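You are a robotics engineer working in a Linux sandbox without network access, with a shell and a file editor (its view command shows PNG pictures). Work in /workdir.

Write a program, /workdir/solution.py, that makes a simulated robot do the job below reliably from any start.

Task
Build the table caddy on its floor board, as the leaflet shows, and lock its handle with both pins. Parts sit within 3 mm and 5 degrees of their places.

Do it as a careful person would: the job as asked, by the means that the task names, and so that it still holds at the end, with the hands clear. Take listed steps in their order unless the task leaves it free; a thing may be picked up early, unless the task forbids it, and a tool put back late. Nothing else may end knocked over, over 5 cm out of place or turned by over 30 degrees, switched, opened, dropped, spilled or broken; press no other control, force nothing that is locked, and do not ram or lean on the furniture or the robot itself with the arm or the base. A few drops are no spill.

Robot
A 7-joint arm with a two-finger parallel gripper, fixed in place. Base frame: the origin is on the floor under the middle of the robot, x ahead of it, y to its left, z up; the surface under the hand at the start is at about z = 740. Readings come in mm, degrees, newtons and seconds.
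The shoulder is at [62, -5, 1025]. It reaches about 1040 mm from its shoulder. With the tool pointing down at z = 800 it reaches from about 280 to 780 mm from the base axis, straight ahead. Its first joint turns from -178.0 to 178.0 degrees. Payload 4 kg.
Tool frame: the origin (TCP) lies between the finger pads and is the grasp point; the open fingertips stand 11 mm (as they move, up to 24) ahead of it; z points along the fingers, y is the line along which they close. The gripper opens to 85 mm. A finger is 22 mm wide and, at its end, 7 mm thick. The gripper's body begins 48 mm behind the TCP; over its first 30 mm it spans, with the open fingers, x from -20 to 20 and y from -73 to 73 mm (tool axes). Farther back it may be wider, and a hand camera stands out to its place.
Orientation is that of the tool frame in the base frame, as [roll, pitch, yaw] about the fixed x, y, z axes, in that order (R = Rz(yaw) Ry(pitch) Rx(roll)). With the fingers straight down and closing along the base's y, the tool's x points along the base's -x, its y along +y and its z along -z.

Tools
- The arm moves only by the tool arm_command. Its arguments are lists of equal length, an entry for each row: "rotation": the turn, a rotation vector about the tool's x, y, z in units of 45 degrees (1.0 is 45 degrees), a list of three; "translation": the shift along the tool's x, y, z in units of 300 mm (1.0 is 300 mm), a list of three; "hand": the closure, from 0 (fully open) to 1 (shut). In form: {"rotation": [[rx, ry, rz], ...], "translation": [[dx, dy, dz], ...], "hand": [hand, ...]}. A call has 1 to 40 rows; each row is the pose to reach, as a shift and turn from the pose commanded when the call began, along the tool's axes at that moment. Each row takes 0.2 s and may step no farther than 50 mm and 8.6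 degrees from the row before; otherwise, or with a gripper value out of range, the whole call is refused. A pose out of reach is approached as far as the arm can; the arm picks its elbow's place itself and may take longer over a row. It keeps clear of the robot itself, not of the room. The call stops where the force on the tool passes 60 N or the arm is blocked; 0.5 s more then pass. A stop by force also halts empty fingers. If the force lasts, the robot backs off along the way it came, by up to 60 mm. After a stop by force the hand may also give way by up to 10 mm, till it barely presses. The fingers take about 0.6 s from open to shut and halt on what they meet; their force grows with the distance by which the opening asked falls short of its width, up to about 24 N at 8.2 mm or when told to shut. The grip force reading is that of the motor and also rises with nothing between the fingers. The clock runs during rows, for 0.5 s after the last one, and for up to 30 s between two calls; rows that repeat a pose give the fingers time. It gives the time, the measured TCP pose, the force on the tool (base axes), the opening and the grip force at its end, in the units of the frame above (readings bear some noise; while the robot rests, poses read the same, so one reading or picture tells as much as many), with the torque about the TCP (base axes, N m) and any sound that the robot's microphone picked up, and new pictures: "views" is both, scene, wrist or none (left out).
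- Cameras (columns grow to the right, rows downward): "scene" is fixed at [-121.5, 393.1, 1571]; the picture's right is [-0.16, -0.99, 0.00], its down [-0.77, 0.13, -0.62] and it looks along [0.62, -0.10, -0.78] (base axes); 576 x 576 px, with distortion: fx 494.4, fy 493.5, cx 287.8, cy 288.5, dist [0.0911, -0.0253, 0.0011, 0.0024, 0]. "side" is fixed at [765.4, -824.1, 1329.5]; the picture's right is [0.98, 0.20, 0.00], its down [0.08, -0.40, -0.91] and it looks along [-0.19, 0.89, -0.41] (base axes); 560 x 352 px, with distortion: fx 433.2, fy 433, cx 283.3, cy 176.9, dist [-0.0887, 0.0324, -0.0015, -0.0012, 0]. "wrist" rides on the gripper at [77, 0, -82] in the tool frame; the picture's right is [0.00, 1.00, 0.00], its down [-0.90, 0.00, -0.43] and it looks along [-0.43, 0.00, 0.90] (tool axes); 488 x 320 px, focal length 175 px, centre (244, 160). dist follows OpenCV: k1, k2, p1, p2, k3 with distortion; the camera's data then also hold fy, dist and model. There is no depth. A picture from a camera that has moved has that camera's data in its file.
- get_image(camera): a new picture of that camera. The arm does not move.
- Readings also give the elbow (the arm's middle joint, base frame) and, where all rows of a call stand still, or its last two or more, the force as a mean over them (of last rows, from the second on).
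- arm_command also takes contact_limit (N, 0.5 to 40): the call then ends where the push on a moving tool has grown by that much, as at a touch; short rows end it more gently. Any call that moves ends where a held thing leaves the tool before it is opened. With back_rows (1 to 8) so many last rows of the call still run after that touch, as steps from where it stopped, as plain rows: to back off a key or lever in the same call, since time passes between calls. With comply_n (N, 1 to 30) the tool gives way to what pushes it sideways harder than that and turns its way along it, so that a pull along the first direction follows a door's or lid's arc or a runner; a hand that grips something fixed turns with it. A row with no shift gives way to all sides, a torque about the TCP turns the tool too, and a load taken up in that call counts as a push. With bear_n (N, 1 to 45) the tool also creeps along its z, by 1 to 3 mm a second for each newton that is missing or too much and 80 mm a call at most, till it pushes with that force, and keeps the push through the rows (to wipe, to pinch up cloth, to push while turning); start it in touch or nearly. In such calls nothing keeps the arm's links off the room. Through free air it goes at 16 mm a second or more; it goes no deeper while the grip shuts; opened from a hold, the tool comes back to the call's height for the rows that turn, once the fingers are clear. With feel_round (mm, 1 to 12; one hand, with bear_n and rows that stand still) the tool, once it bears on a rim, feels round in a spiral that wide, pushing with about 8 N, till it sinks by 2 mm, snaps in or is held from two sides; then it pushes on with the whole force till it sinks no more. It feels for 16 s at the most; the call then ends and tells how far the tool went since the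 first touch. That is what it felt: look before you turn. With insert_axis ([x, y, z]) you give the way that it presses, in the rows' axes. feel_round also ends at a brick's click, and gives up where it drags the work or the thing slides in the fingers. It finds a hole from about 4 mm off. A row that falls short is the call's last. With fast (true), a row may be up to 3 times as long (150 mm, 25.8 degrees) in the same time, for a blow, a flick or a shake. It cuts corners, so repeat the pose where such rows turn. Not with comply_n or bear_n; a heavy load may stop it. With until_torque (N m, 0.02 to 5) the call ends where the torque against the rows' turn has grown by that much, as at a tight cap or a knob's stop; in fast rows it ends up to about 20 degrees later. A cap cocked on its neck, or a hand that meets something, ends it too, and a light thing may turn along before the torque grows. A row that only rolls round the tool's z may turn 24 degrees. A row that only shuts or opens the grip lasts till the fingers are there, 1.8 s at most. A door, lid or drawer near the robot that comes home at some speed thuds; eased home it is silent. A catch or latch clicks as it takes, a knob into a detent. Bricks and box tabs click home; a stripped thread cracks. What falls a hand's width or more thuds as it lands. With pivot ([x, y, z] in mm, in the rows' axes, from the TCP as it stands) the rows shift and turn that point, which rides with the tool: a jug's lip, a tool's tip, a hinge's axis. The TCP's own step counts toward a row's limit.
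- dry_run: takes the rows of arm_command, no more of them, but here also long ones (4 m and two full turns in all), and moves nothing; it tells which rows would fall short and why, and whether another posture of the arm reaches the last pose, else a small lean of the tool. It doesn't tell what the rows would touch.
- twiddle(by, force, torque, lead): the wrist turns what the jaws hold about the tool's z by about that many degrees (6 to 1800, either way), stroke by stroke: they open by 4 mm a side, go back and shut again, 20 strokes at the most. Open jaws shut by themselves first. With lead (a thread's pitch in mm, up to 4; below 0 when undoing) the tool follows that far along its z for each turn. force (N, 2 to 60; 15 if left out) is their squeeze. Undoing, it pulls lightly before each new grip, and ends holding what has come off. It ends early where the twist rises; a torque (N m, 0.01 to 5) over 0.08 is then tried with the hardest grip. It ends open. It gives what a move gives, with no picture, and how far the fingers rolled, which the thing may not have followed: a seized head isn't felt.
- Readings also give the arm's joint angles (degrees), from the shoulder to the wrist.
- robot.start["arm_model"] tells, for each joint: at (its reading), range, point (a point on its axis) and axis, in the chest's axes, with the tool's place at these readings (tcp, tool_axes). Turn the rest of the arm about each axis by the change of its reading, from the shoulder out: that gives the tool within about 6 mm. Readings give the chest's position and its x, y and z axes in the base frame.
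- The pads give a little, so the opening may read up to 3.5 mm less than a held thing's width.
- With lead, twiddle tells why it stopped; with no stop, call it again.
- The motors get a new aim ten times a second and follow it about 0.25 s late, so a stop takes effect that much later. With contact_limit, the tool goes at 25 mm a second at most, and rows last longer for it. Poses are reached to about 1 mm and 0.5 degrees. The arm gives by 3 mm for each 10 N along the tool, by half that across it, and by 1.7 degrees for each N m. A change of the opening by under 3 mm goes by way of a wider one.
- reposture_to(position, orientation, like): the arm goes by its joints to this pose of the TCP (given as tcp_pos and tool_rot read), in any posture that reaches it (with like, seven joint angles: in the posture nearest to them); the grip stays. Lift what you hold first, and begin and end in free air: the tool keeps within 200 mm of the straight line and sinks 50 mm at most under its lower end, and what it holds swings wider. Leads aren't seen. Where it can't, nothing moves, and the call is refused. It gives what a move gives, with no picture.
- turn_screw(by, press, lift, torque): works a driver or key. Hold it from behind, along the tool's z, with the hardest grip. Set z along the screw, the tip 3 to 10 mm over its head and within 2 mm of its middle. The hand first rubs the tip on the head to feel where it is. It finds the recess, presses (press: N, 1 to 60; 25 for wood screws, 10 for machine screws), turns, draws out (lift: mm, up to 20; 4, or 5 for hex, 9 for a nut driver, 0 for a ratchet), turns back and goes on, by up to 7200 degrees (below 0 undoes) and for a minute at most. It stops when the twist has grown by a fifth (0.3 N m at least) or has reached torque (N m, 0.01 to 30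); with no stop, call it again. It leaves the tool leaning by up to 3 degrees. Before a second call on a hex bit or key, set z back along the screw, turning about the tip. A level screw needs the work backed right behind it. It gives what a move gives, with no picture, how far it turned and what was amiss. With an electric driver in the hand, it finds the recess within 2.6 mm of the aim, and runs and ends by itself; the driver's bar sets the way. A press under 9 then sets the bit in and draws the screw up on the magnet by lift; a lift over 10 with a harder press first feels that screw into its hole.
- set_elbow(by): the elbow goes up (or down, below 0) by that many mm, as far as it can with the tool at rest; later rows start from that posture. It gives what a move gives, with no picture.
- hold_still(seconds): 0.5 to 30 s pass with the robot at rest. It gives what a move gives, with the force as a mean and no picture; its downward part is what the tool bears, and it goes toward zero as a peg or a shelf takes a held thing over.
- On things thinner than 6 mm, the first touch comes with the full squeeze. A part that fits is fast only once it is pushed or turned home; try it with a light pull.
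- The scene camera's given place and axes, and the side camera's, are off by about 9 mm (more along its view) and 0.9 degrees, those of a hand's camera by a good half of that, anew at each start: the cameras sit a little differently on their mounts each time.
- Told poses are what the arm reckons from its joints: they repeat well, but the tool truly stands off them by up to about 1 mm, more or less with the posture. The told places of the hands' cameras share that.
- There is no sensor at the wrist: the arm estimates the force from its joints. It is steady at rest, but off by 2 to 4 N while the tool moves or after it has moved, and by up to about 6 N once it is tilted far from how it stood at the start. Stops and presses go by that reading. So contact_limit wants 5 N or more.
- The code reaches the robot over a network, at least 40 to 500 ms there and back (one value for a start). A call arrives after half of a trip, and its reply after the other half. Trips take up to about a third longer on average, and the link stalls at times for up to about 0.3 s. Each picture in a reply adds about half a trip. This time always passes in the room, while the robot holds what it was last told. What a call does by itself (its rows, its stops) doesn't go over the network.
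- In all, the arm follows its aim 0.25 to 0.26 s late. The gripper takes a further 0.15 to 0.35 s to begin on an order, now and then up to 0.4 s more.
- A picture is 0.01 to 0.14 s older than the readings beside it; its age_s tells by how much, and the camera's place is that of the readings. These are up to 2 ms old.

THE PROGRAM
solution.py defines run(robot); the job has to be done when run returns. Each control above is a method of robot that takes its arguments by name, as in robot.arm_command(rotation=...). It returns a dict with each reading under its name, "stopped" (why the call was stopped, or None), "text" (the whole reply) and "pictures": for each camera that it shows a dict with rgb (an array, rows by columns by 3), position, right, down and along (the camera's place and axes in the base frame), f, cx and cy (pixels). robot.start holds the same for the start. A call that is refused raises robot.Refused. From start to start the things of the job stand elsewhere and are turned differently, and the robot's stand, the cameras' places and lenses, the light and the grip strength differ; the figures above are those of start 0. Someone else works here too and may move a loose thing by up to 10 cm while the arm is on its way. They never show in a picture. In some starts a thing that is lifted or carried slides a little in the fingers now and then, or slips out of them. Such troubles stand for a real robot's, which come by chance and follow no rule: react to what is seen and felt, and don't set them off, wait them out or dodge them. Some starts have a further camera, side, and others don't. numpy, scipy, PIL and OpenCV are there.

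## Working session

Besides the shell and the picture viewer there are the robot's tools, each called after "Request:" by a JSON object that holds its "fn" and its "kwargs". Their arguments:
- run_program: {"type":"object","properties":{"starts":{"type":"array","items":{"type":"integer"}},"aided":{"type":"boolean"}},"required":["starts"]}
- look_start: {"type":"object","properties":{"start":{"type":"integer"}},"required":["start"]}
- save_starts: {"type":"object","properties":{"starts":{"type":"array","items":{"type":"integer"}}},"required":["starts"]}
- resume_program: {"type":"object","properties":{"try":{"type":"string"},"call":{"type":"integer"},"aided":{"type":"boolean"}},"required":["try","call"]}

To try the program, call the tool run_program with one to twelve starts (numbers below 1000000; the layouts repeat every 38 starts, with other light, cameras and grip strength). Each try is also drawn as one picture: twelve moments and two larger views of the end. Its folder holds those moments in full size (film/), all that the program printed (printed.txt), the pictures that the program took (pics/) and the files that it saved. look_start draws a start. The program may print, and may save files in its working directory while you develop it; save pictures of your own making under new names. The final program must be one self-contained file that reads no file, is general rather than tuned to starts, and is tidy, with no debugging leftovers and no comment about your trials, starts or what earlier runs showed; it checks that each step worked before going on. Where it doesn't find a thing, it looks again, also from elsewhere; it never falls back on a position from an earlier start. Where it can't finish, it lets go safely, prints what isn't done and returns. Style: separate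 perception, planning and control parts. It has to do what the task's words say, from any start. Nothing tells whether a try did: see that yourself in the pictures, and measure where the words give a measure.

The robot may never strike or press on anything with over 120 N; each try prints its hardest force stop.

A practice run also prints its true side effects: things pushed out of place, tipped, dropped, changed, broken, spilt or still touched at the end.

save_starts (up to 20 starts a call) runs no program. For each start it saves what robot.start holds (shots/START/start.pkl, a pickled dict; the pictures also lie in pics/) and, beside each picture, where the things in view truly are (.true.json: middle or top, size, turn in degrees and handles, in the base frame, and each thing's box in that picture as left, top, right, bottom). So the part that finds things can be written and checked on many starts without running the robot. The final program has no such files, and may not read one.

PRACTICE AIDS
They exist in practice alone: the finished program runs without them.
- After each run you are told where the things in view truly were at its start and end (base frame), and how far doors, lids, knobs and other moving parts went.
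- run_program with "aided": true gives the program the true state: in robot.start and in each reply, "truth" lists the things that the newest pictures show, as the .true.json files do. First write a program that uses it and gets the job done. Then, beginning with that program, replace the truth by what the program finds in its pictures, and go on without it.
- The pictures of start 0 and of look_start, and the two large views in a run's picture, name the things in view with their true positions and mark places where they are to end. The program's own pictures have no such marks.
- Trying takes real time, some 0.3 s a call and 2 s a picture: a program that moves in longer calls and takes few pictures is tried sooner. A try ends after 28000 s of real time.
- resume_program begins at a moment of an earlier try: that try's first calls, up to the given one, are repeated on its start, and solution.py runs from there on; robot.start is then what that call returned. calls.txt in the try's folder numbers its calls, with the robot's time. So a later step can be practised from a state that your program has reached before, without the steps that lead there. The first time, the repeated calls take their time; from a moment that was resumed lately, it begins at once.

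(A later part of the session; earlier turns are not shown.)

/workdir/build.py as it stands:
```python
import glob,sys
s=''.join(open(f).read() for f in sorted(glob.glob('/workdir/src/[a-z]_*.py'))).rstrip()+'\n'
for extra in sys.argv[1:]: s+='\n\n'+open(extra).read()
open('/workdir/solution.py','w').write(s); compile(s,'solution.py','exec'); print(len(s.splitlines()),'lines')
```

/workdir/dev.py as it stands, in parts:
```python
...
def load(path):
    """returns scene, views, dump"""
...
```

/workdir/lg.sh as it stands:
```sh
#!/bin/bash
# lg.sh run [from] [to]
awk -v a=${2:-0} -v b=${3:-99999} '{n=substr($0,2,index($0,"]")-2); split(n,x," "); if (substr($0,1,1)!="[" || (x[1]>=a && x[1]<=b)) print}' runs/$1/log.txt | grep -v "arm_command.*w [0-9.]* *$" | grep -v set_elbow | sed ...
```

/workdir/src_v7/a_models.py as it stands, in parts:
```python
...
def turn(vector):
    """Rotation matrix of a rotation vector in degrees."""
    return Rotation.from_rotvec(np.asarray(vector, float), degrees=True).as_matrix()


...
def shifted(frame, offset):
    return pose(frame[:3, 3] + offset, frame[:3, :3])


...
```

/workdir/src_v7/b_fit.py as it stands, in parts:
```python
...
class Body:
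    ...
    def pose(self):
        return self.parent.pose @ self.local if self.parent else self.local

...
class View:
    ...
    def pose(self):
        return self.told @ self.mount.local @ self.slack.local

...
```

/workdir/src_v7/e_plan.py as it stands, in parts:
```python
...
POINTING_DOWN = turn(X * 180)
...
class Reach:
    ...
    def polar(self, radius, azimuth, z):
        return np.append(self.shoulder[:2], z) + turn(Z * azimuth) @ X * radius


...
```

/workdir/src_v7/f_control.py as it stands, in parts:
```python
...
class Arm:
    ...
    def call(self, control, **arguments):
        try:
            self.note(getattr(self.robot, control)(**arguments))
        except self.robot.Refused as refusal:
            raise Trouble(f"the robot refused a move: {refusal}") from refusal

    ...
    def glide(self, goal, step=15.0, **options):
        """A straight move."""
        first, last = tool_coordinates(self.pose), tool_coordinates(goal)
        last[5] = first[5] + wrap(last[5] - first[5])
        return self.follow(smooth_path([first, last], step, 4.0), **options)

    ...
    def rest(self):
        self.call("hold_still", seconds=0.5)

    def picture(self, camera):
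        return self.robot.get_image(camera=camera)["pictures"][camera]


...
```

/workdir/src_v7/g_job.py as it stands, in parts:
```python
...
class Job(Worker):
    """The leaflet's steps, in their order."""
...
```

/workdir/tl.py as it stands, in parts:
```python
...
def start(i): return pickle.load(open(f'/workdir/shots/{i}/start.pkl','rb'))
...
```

Request:
{"fn": "run_program", "kwargs": {"starts": [300,301,302,303,304,305,306,307,308,309,310,311], "aided": true}}

```text
start 300: the program ran to its end; ended at 1202 s after 677 calls; force stops 0; side effects: none; picture: runs/022_start300/film.png
truly, at the start (base frame, mm): caddy floor middle [440.0, 415.0, 748.0], turned 53.0 degrees; end board middle [200.0, 684.0, 845.0], turned 61.0 degrees; side rail middle [588.0, 227.0, 767.0], turned 31.0 degrees; end board middle [257.0, 653.0, 845.0], turned 61.0 degrees; side rail middle [618.0, 177.0, 767.0], turned 31.0 degrees; short divider middle [165.0, 555.0, 767.0], turned -29.0 degrees; handle bar middle [780.0, 113.0, 748.0], turned -156.0 degrees; locking pin middle [264.0, 529.0, 779.0], turned -29.0 degrees; locking pin middle [303.0, 600.0, 779.0], turned -29.0 degrees; parts board middle [580.0, 240.0, 750.0], turned -59.0 degrees
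truly, at the end (base frame, mm): caddy floor middle [440.0, 415.0, 748.0], turned 53.0 degrees; end board middle [497.0, 490.0, 834.0], turned -37.0 degrees; side rail middle [473.0, 389.0, 798.0], turned 53.0 degrees; end board middle [382.0, 339.0, 834.0], turned 143.0 degrees; side rail middle [406.0, 440.0, 798.0], turned 53.0 degrees; short divider middle [439.0, 415.0, 798.0], turned 143.0 degrees; handle bar middle [440.0, 416.0, 901.0], turned -127.0 degrees; locking pin middle [504.0, 500.0, 913.0], turned 52.0 degrees; locking pin middle [376.0, 332.0, 913.0], turned -127.0 degrees; caddy leaflet middle [661.0, 594.0, 873.0], turned -46.0 degrees; parts board middle [580.0, 240.0, 750.0], turned -59.0 degrees; parts board middle [232.0, 615.0, 757.0], turned -29.0 degrees
The caddy is built and its handle is locked with both pins.
troubles: 6 ['173:divider is not where it was', '245:floor board is not where it was', '280:handle bar is not where it was', '421:pin 2 is not where it was'] t 1201.1

start 301: the program ran to its end; ended at 967 s after 617 calls; force stops 0; side effects: none; picture: runs/022_start301/film.png
truly, at the start (base frame, mm): caddy floor middle [390.0, 383.0, 748.0], turned -150.0 degrees; end board middle [146.0, 614.0, 845.0], turned 42.0 degrees; side rail middle [606.0, 117.0, 767.0], turned 38.0 degrees; end board middle [190.0, 566.0, 845.0], turned 42.0 degrees; side rail middle [642.0, 71.0, 767.0], turned 38.0 degrees; short divider middle [70.0, 505.0, 767.0], turned -48.0 degrees; handle bar middle [598.0, 195.0, 757.0], turned -135.0 degrees; locking pin middle [156.0, 448.0, 779.0], turned -48.0 degrees; locking pin middle [215.0, 501.0, 779.0], turned -48.0 degrees; caddy leaflet middle [577.0, 549.0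, 873.0], turned -45.0 degrees; parts board middle [153.0, 540.0, 757.0], turned -48.0 degrees; parts board middle [597.0, 129.0, 750.0], turned -52.0 degrees
truly, at the end (base frame, mm): caddy floor middle [389.0, 382.0, 748.0], turned -150.0 degrees; end board middle [471.0, 431.0, 834.0], turned -59.0 degrees; side rail middle [558.0, 82.0, 865.0], turned 139.0 degrees; end board middle [307.0, 334.0, 834.0], turned -60.0 degrees; side rail middle [641.0, 72.0, 767.0], turned 37.0 degrees; short divider middle [70.0, 505.0, 767.0], turned -48.0 degrees; handle bar middle [598.0, 196.0, 757.0], turned -135.0 degrees; locking pin middle [156.0, 448.0, 779.0], turned -48.0 degrees; locking pin middle [215.0, 501.0, 779.0], turned -48.0 degrees; caddy leaflet middle [577.0, 549.0, 873.0], turned -45.0 degrees; parts board middle [153.0, 540.0, 757.0], turned -48.0 degrees
Stopped: the arm did not get through. Not fitted: both side rails, the divider, the handle bar, both pins.
troubles: 51 ['44:arm did not get through', '126:side rail 1 is not where it was', '184:arm did not get through', '193:arm did not get through'] t 966.6

start 302: the program ran to its end; ended at 778 s after 522 calls; force stops 0; side effects: none; picture: runs/022_start302/film.png
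truly, at the start (base frame, mm): caddy floor middle [471.0, 404.0, 748.0], turned 129.0 degrees; end board middle [208.0, 633.0, 845.0], turned 53.0 degrees; side rail middle [638.0, 120.0, 767.0], turned 63.0 degrees; end board middle [260.0, 594.0, 845.0], turned 53.0 degrees; side rail middle [689.0, 94.0, 767.0], turned 63.0 degrees; short divider middle [154.0, 511.0, 767.0], turned -37.0 degrees; handle bar middle [546.0, 194.0, 757.0], turned -130.0 degrees; locking pin middle [249.0, 471.0, 779.0], turned -37.0 degrees; locking pin middle [297.0, 535.0, 779.0], turned -37.0 degrees; parts board middle [229.0, 561.0, 757.0], turned -37.0 degrees; caddy leaflet middle [655.0, 512.0, 873.0], turned -46.0 degrees
truly, at the end (base frame, mm): caddy floor middle [469.0, 405.0, 748.0], turned 129.0 degrees; end board middle [529.0, 332.0, 834.0], turned 39.0 degrees; side rail middle [437.0, 379.0, 798.0], turned 129.0 degrees; end board middle [409.0, 479.0, 834.0], turned 39.0 degrees; side rail middle [502.0, 432.0, 798.0], turned -51.0 degrees; short divider middle [469.0, 405.0, 798.0], turned 39.0 degrees; handle bar middle [468.0, 406.0, 901.0], turned -51.0 degrees; locking pin middle [535.0, 324.0, 913.0], turned 129.0 degrees; locking pin middle [402.0, 488.0, 913.0], turned -51.0 degrees; caddy leaflet middle [655.0, 512.0, 873.0], turned -46.0 degrees; parts board middle [228.0, 560.0, 757.0], turned -37.0 degrees; parts board middle [624.0, 127.0, 750.0], turned -27.0 degrees
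The caddy is built and its handle is locked with both pins.
troubles: 3 ['107:side rail 1 is not where it was', '212:divider is not where it was', '408:handle bar jams in its hole'] t 777.5

start 303: the program ran to its end; ended at 1091 s after 615 calls; force stops 0; side effects: none; picture: runs/022_start303/film.png
truly, at the start (base frame, mm): caddy floor middle [481.0, 422.0, 748.0], turned 58.0 degrees; end board middle [201.0, 764.0, 845.0], turned 38.0 degrees; side rail middle [648.0, 281.0, 767.0], turned 45.0 degrees; end board middle [240.0, 712.0, 845.0], turned 38.0 degrees; side rail middle [689.0, 240.0, 767.0], turned 45.0 degrees; short divider middle [116.0, 660.0, 767.0], turned -52.0 degrees; handle bar middle [740.0, 196.0, 748.0], turned 45.0 degrees; locking pin middle [197.0, 597.0, 779.0], turned -52.0 degrees; locking pin middle [260.0, 645.0, 779.0], turned -52.0 degrees
truly, at the end (base frame, mm): caddy floor middle [483.0, 424.0, 748.0], turned 58.0 degrees; end board middle [533.0, 504.0, 834.0], turned -32.0 degrees; side rail middle [519.0, 401.0, 798.0], turned 58.0 degrees; end board middle [433.0, 343.0, 834.0], turned -32.0 degrees; side rail middle [447.0, 446.0, 798.0], turned 58.0 degrees; short divider middle [483.0, 423.0, 798.0], turned -32.0 degrees; handle bar middle [483.0, 424.0, 901.0], turned 58.0 degrees; locking pin middle [428.0, 335.0, 913.0], turned -122.0 degrees; locking pin middle [540.0, 514.0, 913.0], turned -121.0 degrees; parts board middle [638.0, 291.0, 750.0], turned -45.0 degrees; caddy leaflet middle [659.0, 653.0, 873.0], turned -51.0 degrees
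The caddy is built and its handle is locked with both pins.
troubles: 4 ['117:floor board is not where it was', '193:divider is not where it was', '218:divider is not where it was', '449:pin 2 is not where it was'] t 1090.0

start 304: the program ran to its end; ended at 829 s after 508 calls; force stops 0; side effects: none; picture: runs/022_start304/film.png
truly, at the start (base frame, mm): caddy floor middle [510.0, 331.0, 748.0], turned 70.0 degrees; end board middle [244.0, 601.0, 845.0], turned 51.0 degrees; side rail middle [692.0, 91.0, 767.0], turned 37.0 degrees; end board middle [295.0, 560.0, 845.0], turned 51.0 degrees; side rail middle [727.0, 45.0, 767.0], turned 37.0 degrees; short divider middle [186.0, 480.0, 767.0], turned -39.0 degrees; handle bar middle [686.0, 148.0, 757.0], turned -144.0 degrees; locking pin middle [280.0, 438.0, 779.0], turned -39.0 degrees; locking pin middle [330.0, 500.0, 779.0], turned -39.0 degrees; parts board middle [683.0, 103.0, 750.0], turned -53.0 degrees
truly, at the end (base frame, mm): caddy floor middle [510.0, 331.0, 748.0], turned 70.0 degrees; end board middle [543.0, 420.0, 834.0], turned 160.0 degrees; side rail middle [692.0, 91.0, 767.0], turned 38.0 degrees; end board middle [478.0, 242.0, 834.0], turned 160.0 degrees; side rail middle [710.0, 76.0, 761.0], turned 38.0 degrees; short divider middle [186.0, 480.0, 767.0], turned -39.0 degrees; handle bar middle [686.0, 148.0, 757.0], turned -143.0 degrees; locking pin middle [280.0, 438.0, 779.0], turned -39.0 degrees; locking pin middle [330.0, 500.0, 779.0], turned -39.0 degrees; parts board middle [683.0, 102.0, 750.0], turned -52.0 degrees; caddy leaflet middle [683.0, 514.0, 873.0], turned -45.0 degrees
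Stopped: no way to bring the side rail 2 to its place. Not fitted: both side rails, the divider, the handle bar, both pins.
troubles: 11 ['104:side rail 2 is not where it was', '127:robot refused a move: row 5 steps fa', '130:side rail 2 is not where it was', '152:ay to bring the side rail 2 to its p'] t 829.0

start 305: the program ran to its end; ended at 1094 s after 678 calls; force stops 0; side effects: caddy handle on the floor; picture: runs/022_start305/film.png
truly, at the start (base frame, mm): caddy floor middle [490.0, 497.0, 748.0], turned -164.0 degrees; end board middle [185.0, 759.0, 845.0], turned 52.0 degrees; side rail middle [640.0, 293.0, 767.0], turned 46.0 degrees; end board middle [236.0, 720.0, 845.0], turned 52.0 degrees; side rail middle [682.0, 253.0, 767.0], turned 46.0 degrees; short divider middle [129.0, 638.0, 767.0], turned -38.0 degrees; handle bar middle [413.0, 310.0, 754.0], turned 150.0 degrees; locking pin middle [223.0, 597.0, 779.0], turned -38.0 degrees; locking pin middle [272.0, 660.0, 779.0], turned -38.0 degrees; parts board middle [205.0, 687.0, 757.0], turned -38.0 degrees
truly, at the end (base frame, mm): caddy floor middle [368.0, 347.0, 748.0], turned -143.0 degrees; end board middle [444.0, 404.0, 834.0], turned 127.0 degrees; side rail middle [394.0, 313.0, 798.0], turned 37.0 degrees; end board middle [292.0, 289.0, 834.0], turned 127.0 degrees; side rail middle [343.0, 380.0, 798.0], turned -143.0 degrees; short divider middle [368.0, 346.0, 798.0], turned 127.0 degrees; handle bar middle [-270.0, 269.0, 8.0], turned -157.0 degrees; locking pin middle [223.0, 597.0, 779.0], turned -38.0 degrees; locking pin middle [272.0, 660.0, 779.0], turned -38.0 degrees; parts board middle [205.0, 687.0, 757.0], turned -38.0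 degrees
Stopped: the arm did not get through. Not fitted: the handle bar, both pins.
troubles: 52 ['121:side rail 2 is not where it was', '320:handle bar is not where it was', '361:arm did not get through', '367:arm did not get through'] t 1093.8

start 306: the program ran to its end; ended at 784 s after 501 calls; force stops 0; side effects: none; picture: runs/022_start306/film.png
truly, at the start (base frame, mm): caddy floor middle [435.0, 400.0, 748.0], turned 29.0 degrees; end board middle [220.0, 629.0, 845.0], turned 40.0 degrees; side rail middle [595.0, 145.0, 767.0], turned 42.0 degrees; end board middle [262.0, 579.0, 845.0], turned 40.0 degrees; side rail middle [633.0, 102.0, 767.0], turned 42.0 degrees; short divider middle [140.0, 522.0, 767.0], turned -50.0 degrees; handle bar middle [516.0, 156.0, 757.0], turned 59.0 degrees; locking pin middle [224.0, 462.0, 779.0], turned -50.0 degrees; locking pin middle [285.0, 514.0, 779.0], turned -50.0 degrees; parts board middle [224.0, 554.0, 757.0], turned -50.0 degrees
truly, at the end (base frame, mm): caddy floor middle [435.0, 400.0, 748.0], turned 29.0 degrees; end board middle [518.0, 446.0, 834.0], turned -61.0 degrees; side rail middle [415.0, 436.0, 798.0], turned 29.0 degrees; end board middle [353.0, 353.0, 834.0], turned -60.0 degrees; side rail middle [456.0, 363.0, 798.0], turned 29.0 degrees; short divider middle [436.0, 399.0, 798.0], turned 119.0 degrees; handle bar middle [435.0, 399.0, 901.0], turned 29.0 degrees; locking pin middle [527.0, 451.0, 913.0], turned -151.0 degrees; locking pin middle [343.0, 347.0, 913.0], turned 29.0 degrees; caddy leaflet middle [652.0, 550.0, 873.0], turned -44.0 degrees; parts board middle [223.0, 553.0, 757.0], turned -50.0 degrees; parts board middle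 [584.0, 156.0, 750.0], turned -48.0 degrees
The caddy is built and its handle is locked with both pins.
troubles: 5 ['45:arm did not get through', '114:side rail 1 is not where it was', '223:divider is not where it was', '261:floor board is not where it was'] t 783.4

start 307: the program ran to its end; ended at 1329 s after 710 calls; force stops 0; side effects: none; picture: runs/022_start307/film.png
truly, at the start (base frame, mm): caddy floor middle [441.0, 439.0, 748.0], turned -47.0 degrees; end board middle [143.0, 648.0, 845.0], turned 56.0 degrees; side rail middle [628.0, 176.0, 767.0], turned 53.0 degrees; end board middle [197.0, 611.0, 845.0], turned 56.0 degrees; side rail middle [675.0, 141.0, 767.0], turned 53.0 degrees; short divider middle [95.0, 523.0, 767.0], turned -34.0 degrees; handle bar middle [327.0, 297.0, 748.0], turned -71.0 degrees; locking pin middle [192.0, 488.0, 779.0], turned -34.0 degrees; locking pin middle [237.0, 554.0, 779.0], turned -34.0 degrees; parts board middle [168.0, 577.0, 757.0], turned -34.0 degrees
truly, at the end (base frame, mm): caddy floor middle [454.0, 333.0, 748.0], turned -61.0 degrees; end board middle [500.0, 250.0, 834.0], turned 29.0 degrees; side rail middle [417.0, 312.0, 798.0], turned -61.0 degrees; end board middle [408.0, 415.0, 834.0], turned 29.0 degrees; side rail middle [491.0, 353.0, 798.0], turned 119.0 degrees; short divider middle [454.0, 333.0, 798.0], turned 29.0 degrees; handle bar middle [454.0, 331.0, 901.0], turned -61.0 degrees; locking pin middle [506.0, 239.0, 913.0], turned -61.0 degrees; locking pin middle [403.0, 423.0, 913.0], turned 119.0 degrees; caddy leaflet middle [607.0, 576.0, 873.0], turned -46.0 degrees; parts board middle [666.0, 107.0, 750.0], turned -40.0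 degrees
The caddy is built and its handle is locked with both pins.
troubles: 6 ['108:side rail 2 is not where it was', '216:side rail 1 is not where it was', '241:side rail 1 is not where it was', '348:handle bar is not where it was'] t 1327.1

start 308: the program ran to its end; ended at 1108 s after 530 calls; force stops 0; side effects: caddy handle on the floor; picture: runs/022_start308/film.png
truly, at the start (base frame, mm): caddy floor middle [386.0, 458.0, 748.0], turned -141.0 degrees; end board middle [147.0, 684.0, 845.0], turned 31.0 degrees; side rail middle [599.0, 185.0, 767.0], turned 64.0 degrees; end board middle [181.0, 628.0, 845.0], turned 31.0 degrees; side rail middle [651.0, 159.0, 767.0], turned 64.0 degrees; short divider middle [51.0, 591.0, 767.0], turned -59.0 degrees; handle bar middle [395.0, 299.0, 748.0], turned 36.0 degrees; locking pin middle [125.0, 518.0, 779.0], turned -59.0 degrees; locking pin middle [193.0, 560.0, 779.0], turned -59.0 degrees; parts board middle [140.0, 609.0, 757.0], turned -59.0 degrees
truly, at the end (base frame, mm): caddy floor middle [386.0, 458.0, 748.0], turned -141.0 degrees; end board middle [460.0, 518.0, 834.0], turned 128.0 degrees; side rail middle [360.0, 491.0, 798.0], turned 39.0 degrees; end board middle [312.0, 399.0, 834.0], turned -52.0 degrees; side rail middle [412.0, 426.0, 798.0], turned 38.0 degrees; short divider middle [386.0, 458.0, 798.0], turned 128.0 degrees; handle bar middle [89.0, 248.0, 8.0], turned 152.0 degrees; locking pin middle [125.0, 518.0, 779.0], turned -59.0 degrees; locking pin middle [193.0, 560.0, 779.0], turned -59.0 degrees
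Stopped: no way to bring the handle bar to its place. Not fitted: the handle bar, both pins.
troubles: 13 ['170:floor board is not where it was', '207:handle bar is not where it was', '246:handle bar is not where it was', '273:handle bar is not where it was'] t 1107.5

start 309: the program ran to its end; ended at 877 s after 584 calls; force stops 0; side effects: none; picture: runs/022_start309/film.png
truly, at the start (base frame, mm): caddy floor middle [338.0, 386.0, 748.0], turned -37.0 degrees; end board middle [157.0, 706.0, 845.0], turned 57.0 degrees; side rail middle [580.0, 218.0, 767.0], turned 42.0 degrees; end board middle [211.0, 671.0, 845.0], turned 57.0 degrees; side rail middle [619.0, 175.0, 767.0], turned 42.0 degrees; short divider middle [111.0, 581.0, 767.0], turned -33.0 degrees; handle bar middle [524.0, 437.0, 753.0], turned 142.0 degrees; locking pin middle [209.0, 547.0, 779.0], turned -33.0 degrees; locking pin middle [252.0, 615.0, 779.0], turned -33.0 degrees; parts board middle [183.0, 636.0, 757.0], turned -33.0 degrees
truly, at the end (base frame, mm): caddy floor middle [338.0, 385.0, 748.0], turned -37.0 degrees; end board middle [262.0, 442.0, 834.0], turned 53.0 degrees; side rail middle [313.0, 352.0, 798.0], turned 143.0 degrees; end board middle [414.0, 328.0, 834.0], turned 53.0 degrees; side rail middle [364.0, 418.0, 798.0], turned 143.0 degrees; short divider middle [338.0, 385.0, 798.0], turned -127.0 degrees; handle bar middle [337.0, 386.0, 901.0], turned 143.0 degrees; locking pin middle [421.0, 321.0, 913.0], turned 143.0 degrees; locking pin middle [253.0, 450.0, 913.0], turned 143.0 degrees; caddy leaflet middle [615.0, 589.0, 873.0], turned -45.0 degrees; parts board middle [571.0, 230.0, 750.0], turned -48.0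 degrees; parts board middle [182.0, 636.0, 757.0], turned -33.0 degrees
The caddy is built and its handle is locked with both pins.
troubles: 5 ['115:side rail 2 is not where it was', '255:handle bar is not where it was', '428:pin 1 is not where it was', '463:pin 1 has shifted'] t 877.1

start 310: the program ran to its end; ended at 1939 s after 964 calls; force stops 0; side effects: none; picture: runs/022_start310/film.png
truly, at the start (base frame, mm): caddy floor middle [443.0, 392.0, 748.0], turned -178.0 degrees; end board middle [293.0, 716.0, 845.0], turned 55.0 degrees; side rail middle [684.0, 245.0, 767.0], turned 46.0 degrees; end board middle [346.0, 679.0, 845.0], turned 55.0 degrees; side rail middle [726.0, 204.0, 767.0], turned 46.0 degrees; short divider middle [242.0, 593.0, 767.0], turned -35.0 degrees; handle bar middle [591.0, 262.0, 757.0], turned 29.0 degrees; locking pin middle [338.0, 555.0, 779.0], turned -35.0 degrees; locking pin middle [384.0, 621.0, 779.0], turned -35.0 degrees
truly, at the end (base frame, mm): caddy floor middle [455.0, 396.0, 748.0], turned -175.0 degrees; end board middle [550.0, 405.0, 834.0], turned 95.0 degrees; side rail middle [570.0, 233.0, 767.0], turned 92.0 degrees; end board middle [357.0, 388.0, 834.0], turned 95.0 degrees; side rail middle [449.0, 438.0, 807.0], turned 5.0 degrees; short divider middle [528.0, 233.0, 767.0], turned -180.0 degrees; handle bar middle [451.0, 396.0, 901.0], turned -175.0 degrees; locking pin middle [338.0, 555.0, 779.0], turned -35.0 degrees; locking pin middle [634.0, 157.0, 753.0], turned -137.0 degrees; parts board middle [673.0, 255.0, 750.0], turned -44.0 degrees; caddy leaflet middle [740.0, 552.0, 873.0], turned -43.0 degrees
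Stopped: the side rail 1 is not where it was. Not fitted: both side rails, the divider, the handle bar, both pins.
troubles: 21 ['76:floor board is not where it was', '218:handle bar is not where it was', '366:pin 2 is not where it was', '393:pin 2 is not where it was'] t 1939.3

start 311: the program ran to its end; ended at 1211 s after 704 calls; force stops 0; side effects: none; picture: runs/022_start311/film.png
truly, at the start (base frame, mm): caddy floor middle [425.0, 328.0, 748.0], turned 13.0 degrees; end board middle [222.0, 632.0, 845.0], turned 36.0 degrees; side rail middle [675.0, 132.0, 767.0], turned 49.0 degrees; end board middle [261.0, 580.0, 845.0], turned 36.0 degrees; side rail middle [718.0, 94.0, 767.0], turned 49.0 degrees; short divider middle [136.0, 531.0, 767.0], turned -54.0 degrees; handle bar middle [698.0, 221.0, 757.0], turned 41.0 degrees; locking pin middle [215.0, 465.0, 779.0], turned -54.0 degrees; locking pin middle [280.0, 513.0, 779.0], turned -54.0 degrees; parts board middle [663.0, 142.0, 750.0], turned -41.0 degrees
truly, at the end (base frame, mm): caddy floor middle [431.0, 303.0, 748.0], turned 26.0 degrees; end board middle [345.0, 261.0, 834.0], turned -64.0 degrees; side rail middle [413.0, 340.0, 798.0], turned 26.0 degrees; end board middle [516.0, 344.0, 834.0], turned -64.0 degrees; side rail middle [449.0, 265.0, 798.0], turned -154.0 degrees; short divider middle [431.0, 302.0, 798.0], turned 116.0 degrees; handle bar middle [431.0, 303.0, 901.0], turned -154.0 degrees; locking pin middle [336.0, 256.0, 913.0], turned 26.0 degrees; locking pin middle [526.0, 349.0, 913.0], turned 26.0 degrees; caddy leaflet middle [584.0, 575.0, 873.0], turned -45.0 degrees; parts board middle [665.0, 141.0, 750.0], turned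 -42.0 degrees
The caddy is built and its handle is locked with both pins.
troubles: 5 ['108:side rail 2 is not where it was', '181:floor board is not where it was', '309:handle bar has shifted', '330:handle bar is not where it was'] t 1209.2
```

```bash
cd /workdir; ./lg.sh 022_start301 30 215 | grep -v "hold \|follow_up.*True" | cut -c1-150; tail -3 runs/022_start301/log.txt | cut -c1-200
```

```text
[30 70] TAKE end board 2 w12 tip[0. 0. 118.] tilt0
[42 96] taken w 11.8 [71.9 50.4 -27.5 50.5 21.1 83.2 129.1]
[42 96] STALE floor board [-51.72 68.13 0. ]
[42 96] PUT floor board [95. 0. 0. 0. 0. 90.] w12 tip[0. 0. 118.] tilt0
[44 105] arm_command 25 [334.5 524.6 1131.3] F [0.5 1.6 -0.9] w 11.8  8: the arm was blocked (forear 
[44 105] TROUBLE the arm did not get through
[49 108] follow_up floor board False moved [0. 0. 0. 0. 0. 0.] sc0.38/141 wr0.31/111 si0.43/62 err [-52.8 68.4 -0.2] tilt 0
[49 108] SEEK floor board [337.2 451.36 747.85]
[59 118] follow_up floor board False moved [0. 0. 0. 0. 0. 0.] wr0.24/105 sc0.40/141 wr0.29/83 err [-52.8 68.4 -0.2] tilt 0
[59 118] find floor board True [389.12 382.98 755.36 0.02 0.01 -149.74] 1.00 err [-0.9 -0. -0.6] tilt 0
[59 118] PUT floor board [-95. 0. 0. 0. 0. 90.] w12 tip[-0. 0. 119.] tilt0
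[73 141] arm_command 7 [471.2 431. 898.8] F [-0.1 1.4 2.5] w 11.8  7 touch
[73 141] pushed: short 0.1 off [0.36 0.09 0.1 0.02 -0.09 0.39] [40.4 46.5 -12.3 64.6 9.4 69.8 68.4]
[78 147] TAKE end board 1 w12 tip[0. 0. 118.] tilt0
[91 169] taken w 11.8 [70.6 42.2 -13.2 63.4 8.7 75.4 139.5]
[91 169] PUT floor board [95. 0. 0. 0. 0. 90.] w12 tip[0. 0. 118.] tilt0
[104 188] arm_command 7 [307. 335.1 898.5] F [-1. 2.1 0.1] w 11.8  7 touch
[104 188] pushed: short 0.5 off [0.43 -0.17 0.55 -0.16 -0.01 -0.07] [58.8 24.2 7.5 105.6 -4.1 50.2 71. ]
[109 194] TAKE side rail 1 w8 tip[-20. 0. -8.] tilt0
[121 215] taken w 8.1 [26.2 45.9 26.6 84.6 -23.1 55.2 44.3]
[121 215] PUT floor board [0. -42. 42. 0. 0. 180.] w8 tip[-20. 0. -8.] tilt0
[122 220] DROP side rail 1 [401.33 375.5 1026.61]
[126 229] TROUBLE the side rail 1 is not where it was
[126 229] SEEK side rail 1 [368.88 420.04 890.32]
[137 240] find side rail 1 True [462.45 232.7 744.35 86.76 27.25 27.5 ] 0.99 err [-0.6 0.7 0.4] tilt 90
[137 240] EXAMINE [462.45 232.7 744.35]
[149 259] find side rail 1 True [462.39 232.73 744.39 86.66 27.19 27.53] 0.98 err [-0.6 0.7 0.4] tilt 90
[149 259] TAKE side rail 1 w36 tip[17. 1. 0.] tilt30
[161 292] taken w 35.9 [30.2 63.8 -2.9 56.2 4.2 90.3 1.8]
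[161 292] PUT rail kit [15. -60. 116. 69.28 -69.28 69.28] w36 tip[17. 1. 0.] tilt60
[175 314] arm_command 6 [545.8 99.1 893.6] F [-1.3 -2.1 -0.7] w 35.9  6 touch
[175 314] pushed: short 0.0 off [0.01 0.05 -0.78 -0.24 -0.21 0.28] [56.6 45.8 19.2 106.4 60. 56.1 -142.1]
[180 319] TAKE side rail 1 w8 tip[-20. 0. -8.] tilt90
[184 330] TROUBLE the arm did not get through
[189 336] TAKE side rail 1 w8 tip[-38. 0. -8.] tilt90
[193 351] TROUBLE the arm did not get through
[198 355] TAKE side rail 1 w8 tip[-20. 0. -8.] tilt90
[202 363] TROUBLE the arm did not get through
[207 367] TAKE side rail 1 w8 tip[-38. 0. -8.] tilt90
[211 376] TROUBLE the arm did not get through
[612   953] TAKE side rail 1 w8 tip[-20.   0.  -8.] tilt90
[616   962] TROUBLE the arm did not get through
[617   967] cpu 146.766509056
```

```bash
cd /workdir && sed -n '42,46p;178,196p' runs/022_start301/calls.txt | cut -c1-330; grep -n "blocked" runs/022_start3*/log.txt | cut -c1-200; grep -E "^\[(18[0-9]|19[0-3]) " runs/022_start301/log.txt | cut -c1-200
```

```text
42 95.8 s arm_command
43 102.8 s arm_command
44 105.0 s arm_command
45 107.2 s arm_command
46 108.3 s hold_still
178 318.7 s hold_still
179 318.8 s get_image
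180 319.0 s get_image
181 321.4 s arm_command
182 324.4 s arm_command
183 327.4 s arm_command
184 330.3 s arm_command
185 334.4 s arm_command
186 335.5 s hold_still
187 335.6 s get_image
188 335.9 s get_image
189 336.1 s get_image
190 338.4 s arm_command
191 348.7 s reposture_to
192 349.7 s reposture_to
193 350.7 s reposture_to
194 353.4 s arm_command
195 354.6 s hold_still
196 354.7 s get_image
runs/022_start301/log.txt:15:[ 44   105]     arm_command 25 [ 334.5  524.6 1131.3] F [ 0.5  1.6 -0.9] w 11.8 stopped in row 8: the arm was blocked (forear  
runs/022_start306/log.txt:15:[ 45   108]     arm_command 22 [ 493.7  459.7 1086.2] F [ 0.7 -1.7 -0.9] w 12.1 stopped in row 16: the arm was blocked (hand   
[180   319] follow_up side rail 1 True moved [ 0.58  0.24  0.1  -0.3  -0.06  0.1 ]  wr0.82/134 sc0.84/60 err [-0.9  0.6  0.3] tilt 90
[180   319] TAKE side rail 1 w8 tip[-20.   0.  -8.] tilt90
[182   324]     arm_command 11 [523.3 127.4 954.6] F [-0.3 -0.5 -2.6] w 28.9   
[183   327]     arm_command 11 [523.1 127.9 994.5] F [-2.9 -2.9 -2.1] w 28.9   
[184   330]     arm_command 11 [ 523.8  128.  1033.9] F [-3.9 -1.5 -1.1] w 28.9   
[184   330] TROUBLE the arm did not get through
[189   336] follow_up floor board True moved [ 0.24 -0.24 -0.03 -0.01 -0.02  0.09]  sc0.98/106 wr0.99/111 si0.98/63 err [-0.4  1.2 -0.5] tilt 0
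[189   336] follow_up end kit True moved [ 0.16  0.31 -0.28  0.02  0.01 -0.  ]  sc0.90/193 wr0.93/81 si0.94/215 
[189   336] follow_up rail kit True moved [ 0.77  0.21  0.15 -0.04 -0.04 -0.06]  sc0.87/224 wr0.90/38 si0.93/61 
[189   336] follow_up handle bar True moved [ 0.52 -0.57  0.25 -0.51 -0.01 -0.04]  sc0.92/84 wr1.00/11 si1.00/30 err [-0.4  0.3 -0. ] tilt 0
[189   336] TAKE side rail 1 w8 tip[-38.   0.  -8.] tilt90
[193   351] TROUBLE the arm did not get through
```

View /workdir/runs/022_start301/film.png

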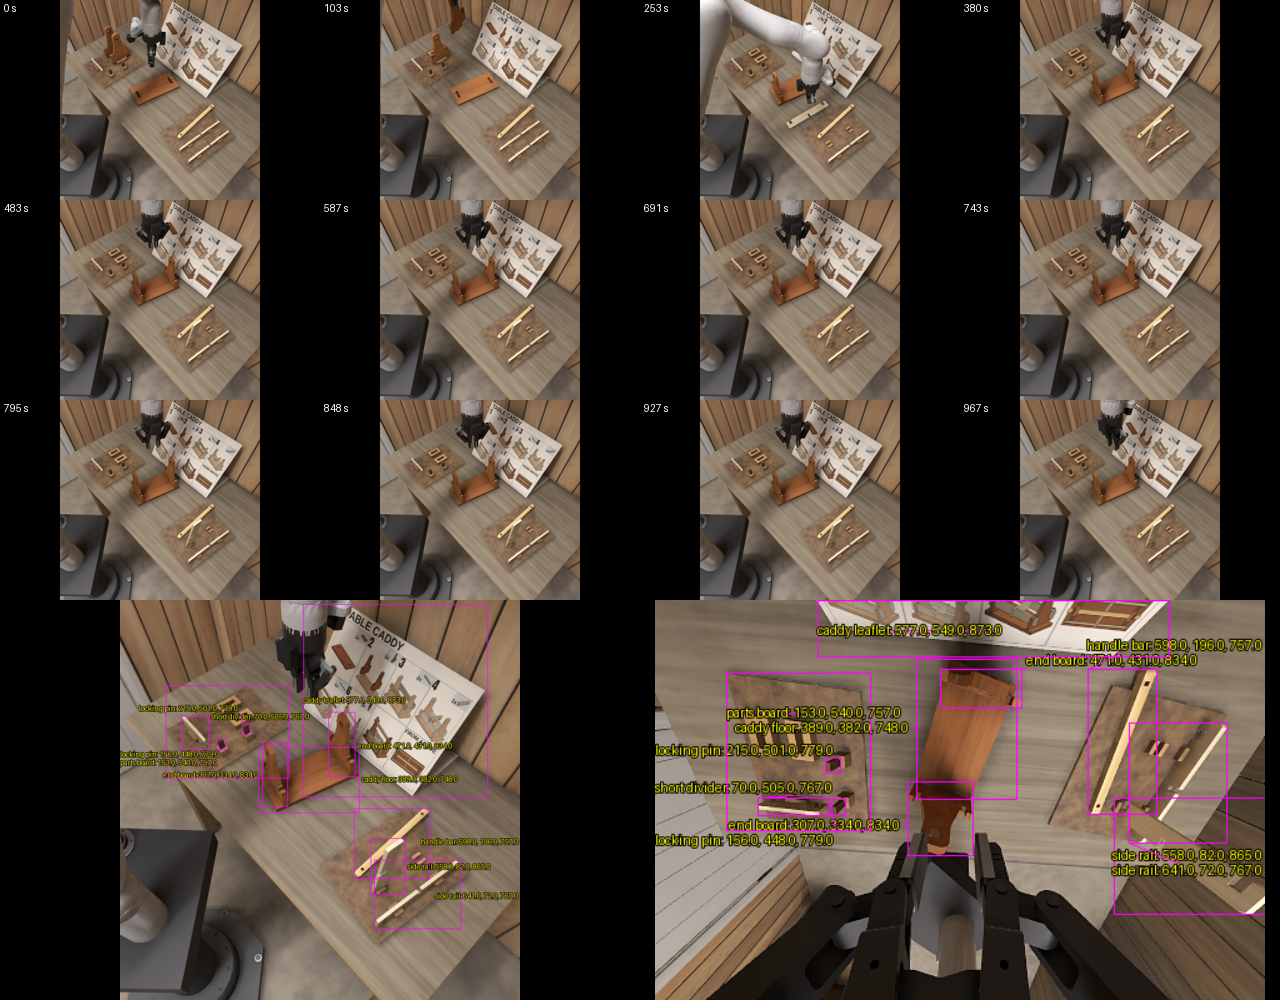

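```bash
cd /workdir && grep -l "blocked" runs/*/log.txt | head; cat > solution.py <<'EOF'
def run(robot):
    print(robot.start['text'][:900])
EOF
```

```text
runs/022_start301/log.txt
runs/022_start306/log.txt
```

Request:
{"fn": "resume_program", "kwargs": {"try": "022_start301", "call": 44, "aided": true}}

```text
start 301: the program ran to its end; ended at 105 s after 0 calls; force stops 0; side effects: caddy end is still touched; picture: runs/023_start301/film.png
truly, at the start (base frame, mm): caddy floor middle [390.0, 383.0, 748.0], turned -150.0 degrees; end board middle [146.0, 614.0, 845.0], turned 42.0 degrees; side rail middle [606.0, 117.0, 767.0], turned 38.0 degrees; end board middle [190.0, 566.0, 845.0], turned 42.0 degrees; side rail middle [642.0, 71.0, 767.0], turned 38.0 degrees; short divider middle [70.0, 505.0, 767.0], turned -48.0 degrees; handle bar middle [598.0, 195.0, 757.0], turned -135.0 degrees; locking pin middle [156.0, 448.0, 779.0], turned -48.0 degrees; locking pin middle [215.0, 501.0, 779.0], turned -48.0 degrees; caddy leaflet middle [577.0, 549.0, 873.0], turned -45.0 degrees; parts board middle [153.0, 540.0, 757.0], turned -48.0 degrees; parts board middle [597.0, 129.0, 750.0], turned -52.0 degrees
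truly, at the end (base frame, mm): caddy floor middle [390.0, 383.0, 748.0], turned -150.0 degrees; end board middle [339.0, 535.0, 1067.0], turned -164.0 degrees; side rail middle [606.0, 117.0, 767.0], turned 38.0 degrees; end board middle [190.0, 566.0, 845.0], turned 42.0 degrees; side rail middle [642.0, 71.0, 767.0], turned 38.0 degrees; short divider middle [70.0, 505.0, 767.0], turned -48.0 degrees; handle bar middle [598.0, 195.0, 757.0], turned -135.0 degrees; locking pin middle [156.0, 448.0, 779.0], turned -48.0 degrees; locking pin middle [215.0, 501.0, 779.0], turned -48.0 degrees; caddy leaflet middle [577.0, 549.0, 873.0], turned -45.0 degrees; parts board middle [153.0, 540.0, 757.0], turned -48.0 degrees
time: 105.0
tcp_pos: [334.8, 524.6, 1131.6]
tool_rot: [-171.9, -6.6, 16.0]
force: [0.5, 1.6, -0.9]
wrist_torque: [-0.23, -0.02, -0.09]
width: 11.8
grip_force: 41.9
joint angles: [66.5, 32.7, 11.0, 47.1, -7.6, 90.4, -42.0]
elbow: [156.0, 207.0, 1377.9]
joints allow a turn about the tool's z of: [140.0, -230.0]
the forearm leant on something, up to 45 N
chest position: [-0.1, -0.1, 1024.8]
chest axes: [[1.0, -0.0001, 0.0001], [0.0001, 1.0, 0.0001], [-0.0001, -0.0001, 1.0]]
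hardest press of base, trunk or arm so far: 31 N
stops so far: 1
stopped in row 8: the arm was blocked (forearm on something outside); the commanded pose is now the measured one
```

Request:
{"fn": "resume_program", "kwargs": {"try": "022_start306", "call": 45, "aided": true}}

```text
start 306: the program ran to its end; ended at 109 s after 0 calls; force stops 0; side effects: caddy end is still touched; picture: runs/024_start306/film.png
truly, at the start (base frame, mm): caddy floor middle [435.0, 400.0, 748.0], turned 29.0 degrees; end board middle [220.0, 629.0, 845.0], turned 40.0 degrees; side rail middle [595.0, 145.0, 767.0], turned 42.0 degrees; end board middle [262.0, 579.0, 845.0], turned 40.0 degrees; side rail middle [633.0, 102.0, 767.0], turned 42.0 degrees; short divider middle [140.0, 522.0, 767.0], turned -50.0 degrees; handle bar middle [516.0, 156.0, 757.0], turned 59.0 degrees; locking pin middle [224.0, 462.0, 779.0], turned -50.0 degrees; locking pin middle [285.0, 514.0, 779.0], turned -50.0 degrees; parts board middle [224.0, 554.0, 757.0], turned -50.0 degrees
truly, at the end (base frame, mm): caddy floor middle [435.0, 400.0, 748.0], turned 29.0 degrees; end board middle [501.0, 468.0, 1024.0], turned 141.0 degrees; side rail middle [595.0, 145.0, 767.0], turned 42.0 degrees; end board middle [262.0, 579.0, 845.0], turned 40.0 degrees; side rail middle [633.0, 102.0, 767.0], turned 42.0 degrees; short divider middle [140.0, 522.0, 767.0], turned -50.0 degrees; handle bar middle [516.0, 156.0, 757.0], turned 59.0 degrees; locking pin middle [224.0, 462.0, 779.0], turned -50.0 degrees; locking pin middle [285.0, 514.0, 779.0], turned -50.0 degrees; caddy leaflet middle [652.0, 550.0, 873.0], turned -44.0 degrees; parts board middle [224.0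, 554.0, 757.0], turned -50.0 degrees
time: 108.4
tcp_pos: [493.9, 459.6, 1086.1]
tool_rot: [-169.3, 5.7, -37.7]
force: [0.7, -1.7, -0.9]
wrist_torque: [0.01, 0.16, 0.0]
width: 12.1
grip_force: 42.9
joint angles: [51.3, 39.8, 22.2, 44.2, -22.6, 89.2, -74.6]
elbow: [234.1, 207.9, 1347.0]
joints allow a turn about the tool's z of: [110.0, -270.0]
the wrist leant on something, up to 15 N
chest position: [-0.0, -0.1, 1024.8]
chest axes: [[1.0, 0.0, 0.0002], [0.0, 1.0, 0.0001], [-0.0002, -0.0001, 1.0]]
stops so far: 1
stopped in row 16: the arm was blocked (hand on something outside); the commanded pose is now the measured one
```

```bash
cd /workdir && python build.py x_debug.py && ls runs/023_start301 runs/023_start301/film runs/022_start306/pics | head -40; ls shots | head -50 | tr '\n' ' '; python - <<'EOF'
import cv2,glob,numpy as np
ims=[]
for r in ('022_start301','022_start306'):
    f=sorted(glob.glob(f'runs/{r}/pics/*side*.png')); print(r,f[:8])
    ims+= [cv2.imread(x) for x in f[:2]]
ims=[cv2.resize(i,(640,int(640*i.shape[0]/i.shape[1]))) for i in ims]
print([i.shape for i in ims])
if len(ims)==4: cv2.imwrite('v/a.png',np.vstack([np.hstack(ims[:2]),np.hstack(ims[2:])]))
else: cv2.imwrite('v/a.png',np.hstack(ims))
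EOF
```

```text
2547 lines
runs/022_start306/pics:
000_scene.json
000_scene.png
000_side.json
000_side.png
000_wrist.json
000_wrist.png
005_scene.json
005_scene.png
006_wrist.json
006_wrist.png
007_side.json
007_side.png
011_scene.json
011_scene.png
012_wrist.json
012_wrist.png
013_side.json
013_side.png
018_scene.json
018_scene.png
019_wrist.json
019_wrist.png
020_side.json
020_side.png
025_wrist.json
025_wrist.png
029_wrist.json
029_wrist.png
033_wrist.json
033_wrist.png
038_wrist.json
038_wrist.png
044_wrist.json
044_wrist.png
045_scene.json
045_scene.png
061_scene.json
061_scene.png
062_wrist.json
0 1 10 11 12 13 14 15 16 17 18 19 2 20 21 210 22 23 24 25 26 27 28 29 3 30 31 32 33 34 35 36 37 4 5 6 7 8 9 022_start301 ['runs/022_start301/pics/000_side.png', 'runs/022_start301/pics/007_side.png', 'runs/022_start301/pics/013_side.png', 'runs/022_start301/pics/019_side.png', 'runs/022_start301/pics/062_side.png', 'runs/022_start301/pics/067_side.png', 'runs/022_start301/pics/072_side.png', 'runs/022_start301/pics/152_side.png']
022_start306 ['runs/022_start306/pics/000_side.png', 'runs/022_start306/pics/007_side.png', 'runs/022_start306/pics/013_side.png', 'runs/022_start306/pics/020_side.png', 'runs/022_start306/pics/063_side.png', 'runs/022_start306/pics/140_side.png', 'runs/022_start306/pics/145_side.png', 'runs/022_start306/pics/253_side.png']
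[(402, 640, 3), (402, 640, 3), (402, 640, 3), (402, 640, 3)]
```

View /workdir/v/a.png

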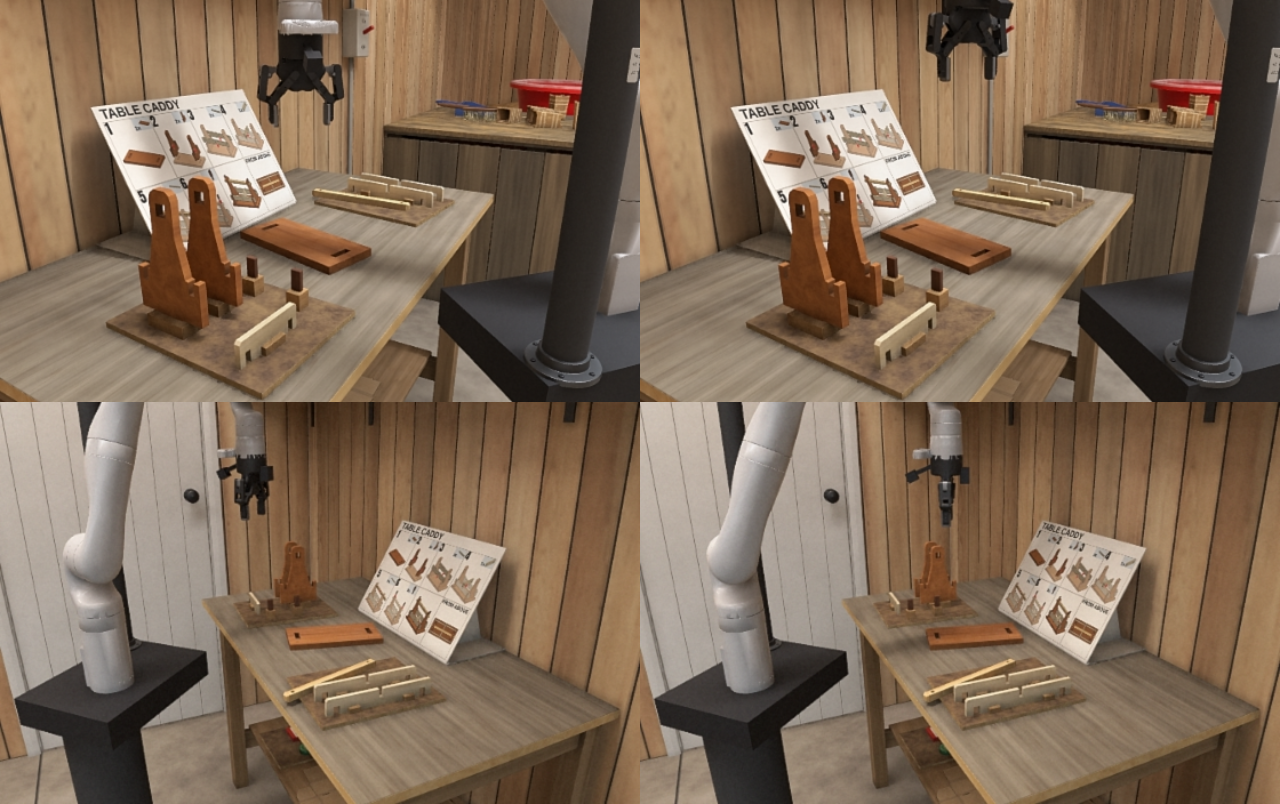

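```bash
cd /workdir && cat > x_up.py <<'EOF'
def run(robot):
    job=Job(robot); arm=job.arm; out=[]
    arm.glide(shifted(arm.pose,max(0,1040-arm.pose[2,3])*Z),step=30)
    for az,r,z,pitch,look in ((45,330,1060,0,45),(45,480,1200,75,45),(10,520,1250,75,45),(80,520,1250,75,45),(45,480,1400,65,45)):
        R=turn(Z*look)@turn(Y*-pitch)@POINTING_DOWN
        p=job.reach.polar(r,az,z)
        try:
            arm.call('reposture_to',position=p.tolist(),orientation=Rotation.from_matrix(R).as_euler('xyz',degrees=True).tolist())
            arm.rest(); pic=arm.picture('wrist'); out.append({k:np.asarray(v) for k,v in pic.items() if k in ('rgb','position','right','down','along','f','cx','cy')}); print(np.round(arm.pose[:3,3]),arm.stopped)
        except Trouble as t: print(t)
    import pickle; pickle.dump(out,open('up.pkl','wb'))
EOF
python build.py x_up.py
```

```text
2481 lines
```

Request:
{"fn": "run_program", "kwargs": {"starts": [306,301], "aided": true}}

```text
start 306: the program ran to its end; ended at 36 s after 16 calls; force stops 0; side effects: none; picture: runs/025_start306/film.png
truly, at the start (base frame, mm): caddy floor middle [435.0, 400.0, 748.0], turned 29.0 degrees; end board middle [220.0, 629.0, 845.0], turned 40.0 degrees; side rail middle [595.0, 145.0, 767.0], turned 42.0 degrees; end board middle [262.0, 579.0, 845.0], turned 40.0 degrees; side rail middle [633.0, 102.0, 767.0], turned 42.0 degrees; short divider middle [140.0, 522.0, 767.0], turned -50.0 degrees; handle bar middle [516.0, 156.0, 757.0], turned 59.0 degrees; locking pin middle [224.0, 462.0, 779.0], turned -50.0 degrees; locking pin middle [285.0, 514.0, 779.0], turned -50.0 degrees; parts board middle [224.0, 554.0, 757.0], turned -50.0 degrees
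truly, at the end (base frame, mm): caddy floor middle [435.0, 400.0, 748.0], turned 29.0 degrees; end board middle [220.0, 629.0, 845.0], turned 40.0 degrees; side rail middle [595.0, 145.0, 767.0], turned 42.0 degrees; end board middle [262.0, 579.0, 845.0], turned 40.0 degrees; side rail middle [633.0, 102.0, 767.0], turned 42.0 degrees; short divider middle [140.0, 522.0, 767.0], turned -50.0 degrees; handle bar middle [516.0, 156.0, 757.0], turned 59.0 degrees; locking pin middle [224.0, 462.0, 779.0], turned -50.0 degrees; locking pin middle [285.0, 514.0, 779.0], turned -50.0 degrees; dovetailed cleat middle [620.0, 366.0, 1465.0], turned -45.0 degrees; dovetailed cleat middle [665.0, 410.0, 1465.0], turned -45.0 degrees; clog jig middle [546.0, 574.0, 1463.0], turned -45.0 degrees; dovetailed cleat middle [337.0, 648.0, 1465.0], turned -45.0 degrees; parts board middle [723.0, 397.0, 1444.0], turned -45.0 degrees; rubber shoe middle [709.0, 455.0, 1455.0], turned -45.0 degrees; dovetailed cleat middle [382.0, 693.0, 1465.0], turned -45.0 degrees
[ 293.  233. 1060.] None
[ 399.  339. 1200.] None
[ 572.   91. 1250.] None
[ 150.  512. 1250.] None
[ 400.  339. 1400.] None

start 301: the program ran to its end; ended at 36 s after 16 calls; force stops 0; side effects: none; picture: runs/025_start301/film.png
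truly, at the start (base frame, mm): caddy floor middle [390.0, 383.0, 748.0], turned -150.0 degrees; end board middle [146.0, 614.0, 845.0], turned 42.0 degrees; side rail middle [606.0, 117.0, 767.0], turned 38.0 degrees; end board middle [190.0, 566.0, 845.0], turned 42.0 degrees; side rail middle [642.0, 71.0, 767.0], turned 38.0 degrees; short divider middle [70.0, 505.0, 767.0], turned -48.0 degrees; handle bar middle [598.0, 195.0, 757.0], turned -135.0 degrees; locking pin middle [156.0, 448.0, 779.0], turned -48.0 degrees; locking pin middle [215.0, 501.0, 779.0], turned -48.0 degrees; caddy leaflet middle [577.0, 549.0, 873.0], turned -45.0 degrees; parts board middle [153.0, 540.0, 757.0], turned -48.0 degrees; parts board middle [597.0, 129.0, 750.0], turned -52.0 degrees
truly, at the end (base frame, mm): caddy floor middle [390.0, 383.0, 748.0], turned -150.0 degrees; end board middle [146.0, 614.0, 845.0], turned 42.0 degrees; side rail middle [606.0, 117.0, 767.0], turned 38.0 degrees; end board middle [190.0, 566.0, 845.0], turned 42.0 degrees; side rail middle [642.0, 71.0, 767.0], turned 38.0 degrees; short divider middle [70.0, 505.0, 767.0], turned -48.0 degrees; handle bar middle [598.0, 195.0, 757.0], turned -135.0 degrees; locking pin middle [156.0, 448.0, 779.0], turned -48.0 degrees; locking pin middle [215.0, 501.0, 779.0], turned -48.0 degrees; dovetailed cleat middle [549.0, 366.0, 1465.0], turned -45.0 degrees; dovetailed cleat middle [594.0, 410.0, 1465.0], turned -45.0 degrees; clog jig middle [475.0, 574.0, 1463.0], turned -45.0 degrees; parts board middle [652.0, 398.0, 1444.0], turned -45.0 degrees; rubber shoe middle [638.0, 455.0, 1455.0], turned -45.0 degrees; clog sole middle [693.0, 357.0, 1457.0], turned -45.0 degrees; rubber shoe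 middle [683.0, 499.0, 1455.0], turned -45.0 degrees
[ 293.  234. 1060.] None
[ 399.  340. 1200.] None
[ 572.   91. 1250.] None
[ 150.  512. 1250.] None
[ 399.  340. 1400.] None
```

```bash
cd /workdir && python build.py x_debug.py && python - <<'EOF'
import pickle,glob,cv2,numpy as np
rows=[]
for f in sorted(glob.glob('runs/025_*/up.pkl')):
    o=pickle.load(open(f,'rb')); print(f,len(o)); ims=[p['rgb'][...,::-1] for p in o[1:]]
    while len(ims)<4: ims.append(ims[0]*0)
    rows+= [np.hstack(ims[:2]),np.hstack(ims[2:4])]
cv2.imwrite('v/a.png',np.vstack(rows))
EOF
```

```text
2547 lines
runs/025_start301/up.pkl 5
runs/025_start306/up.pkl 5
```

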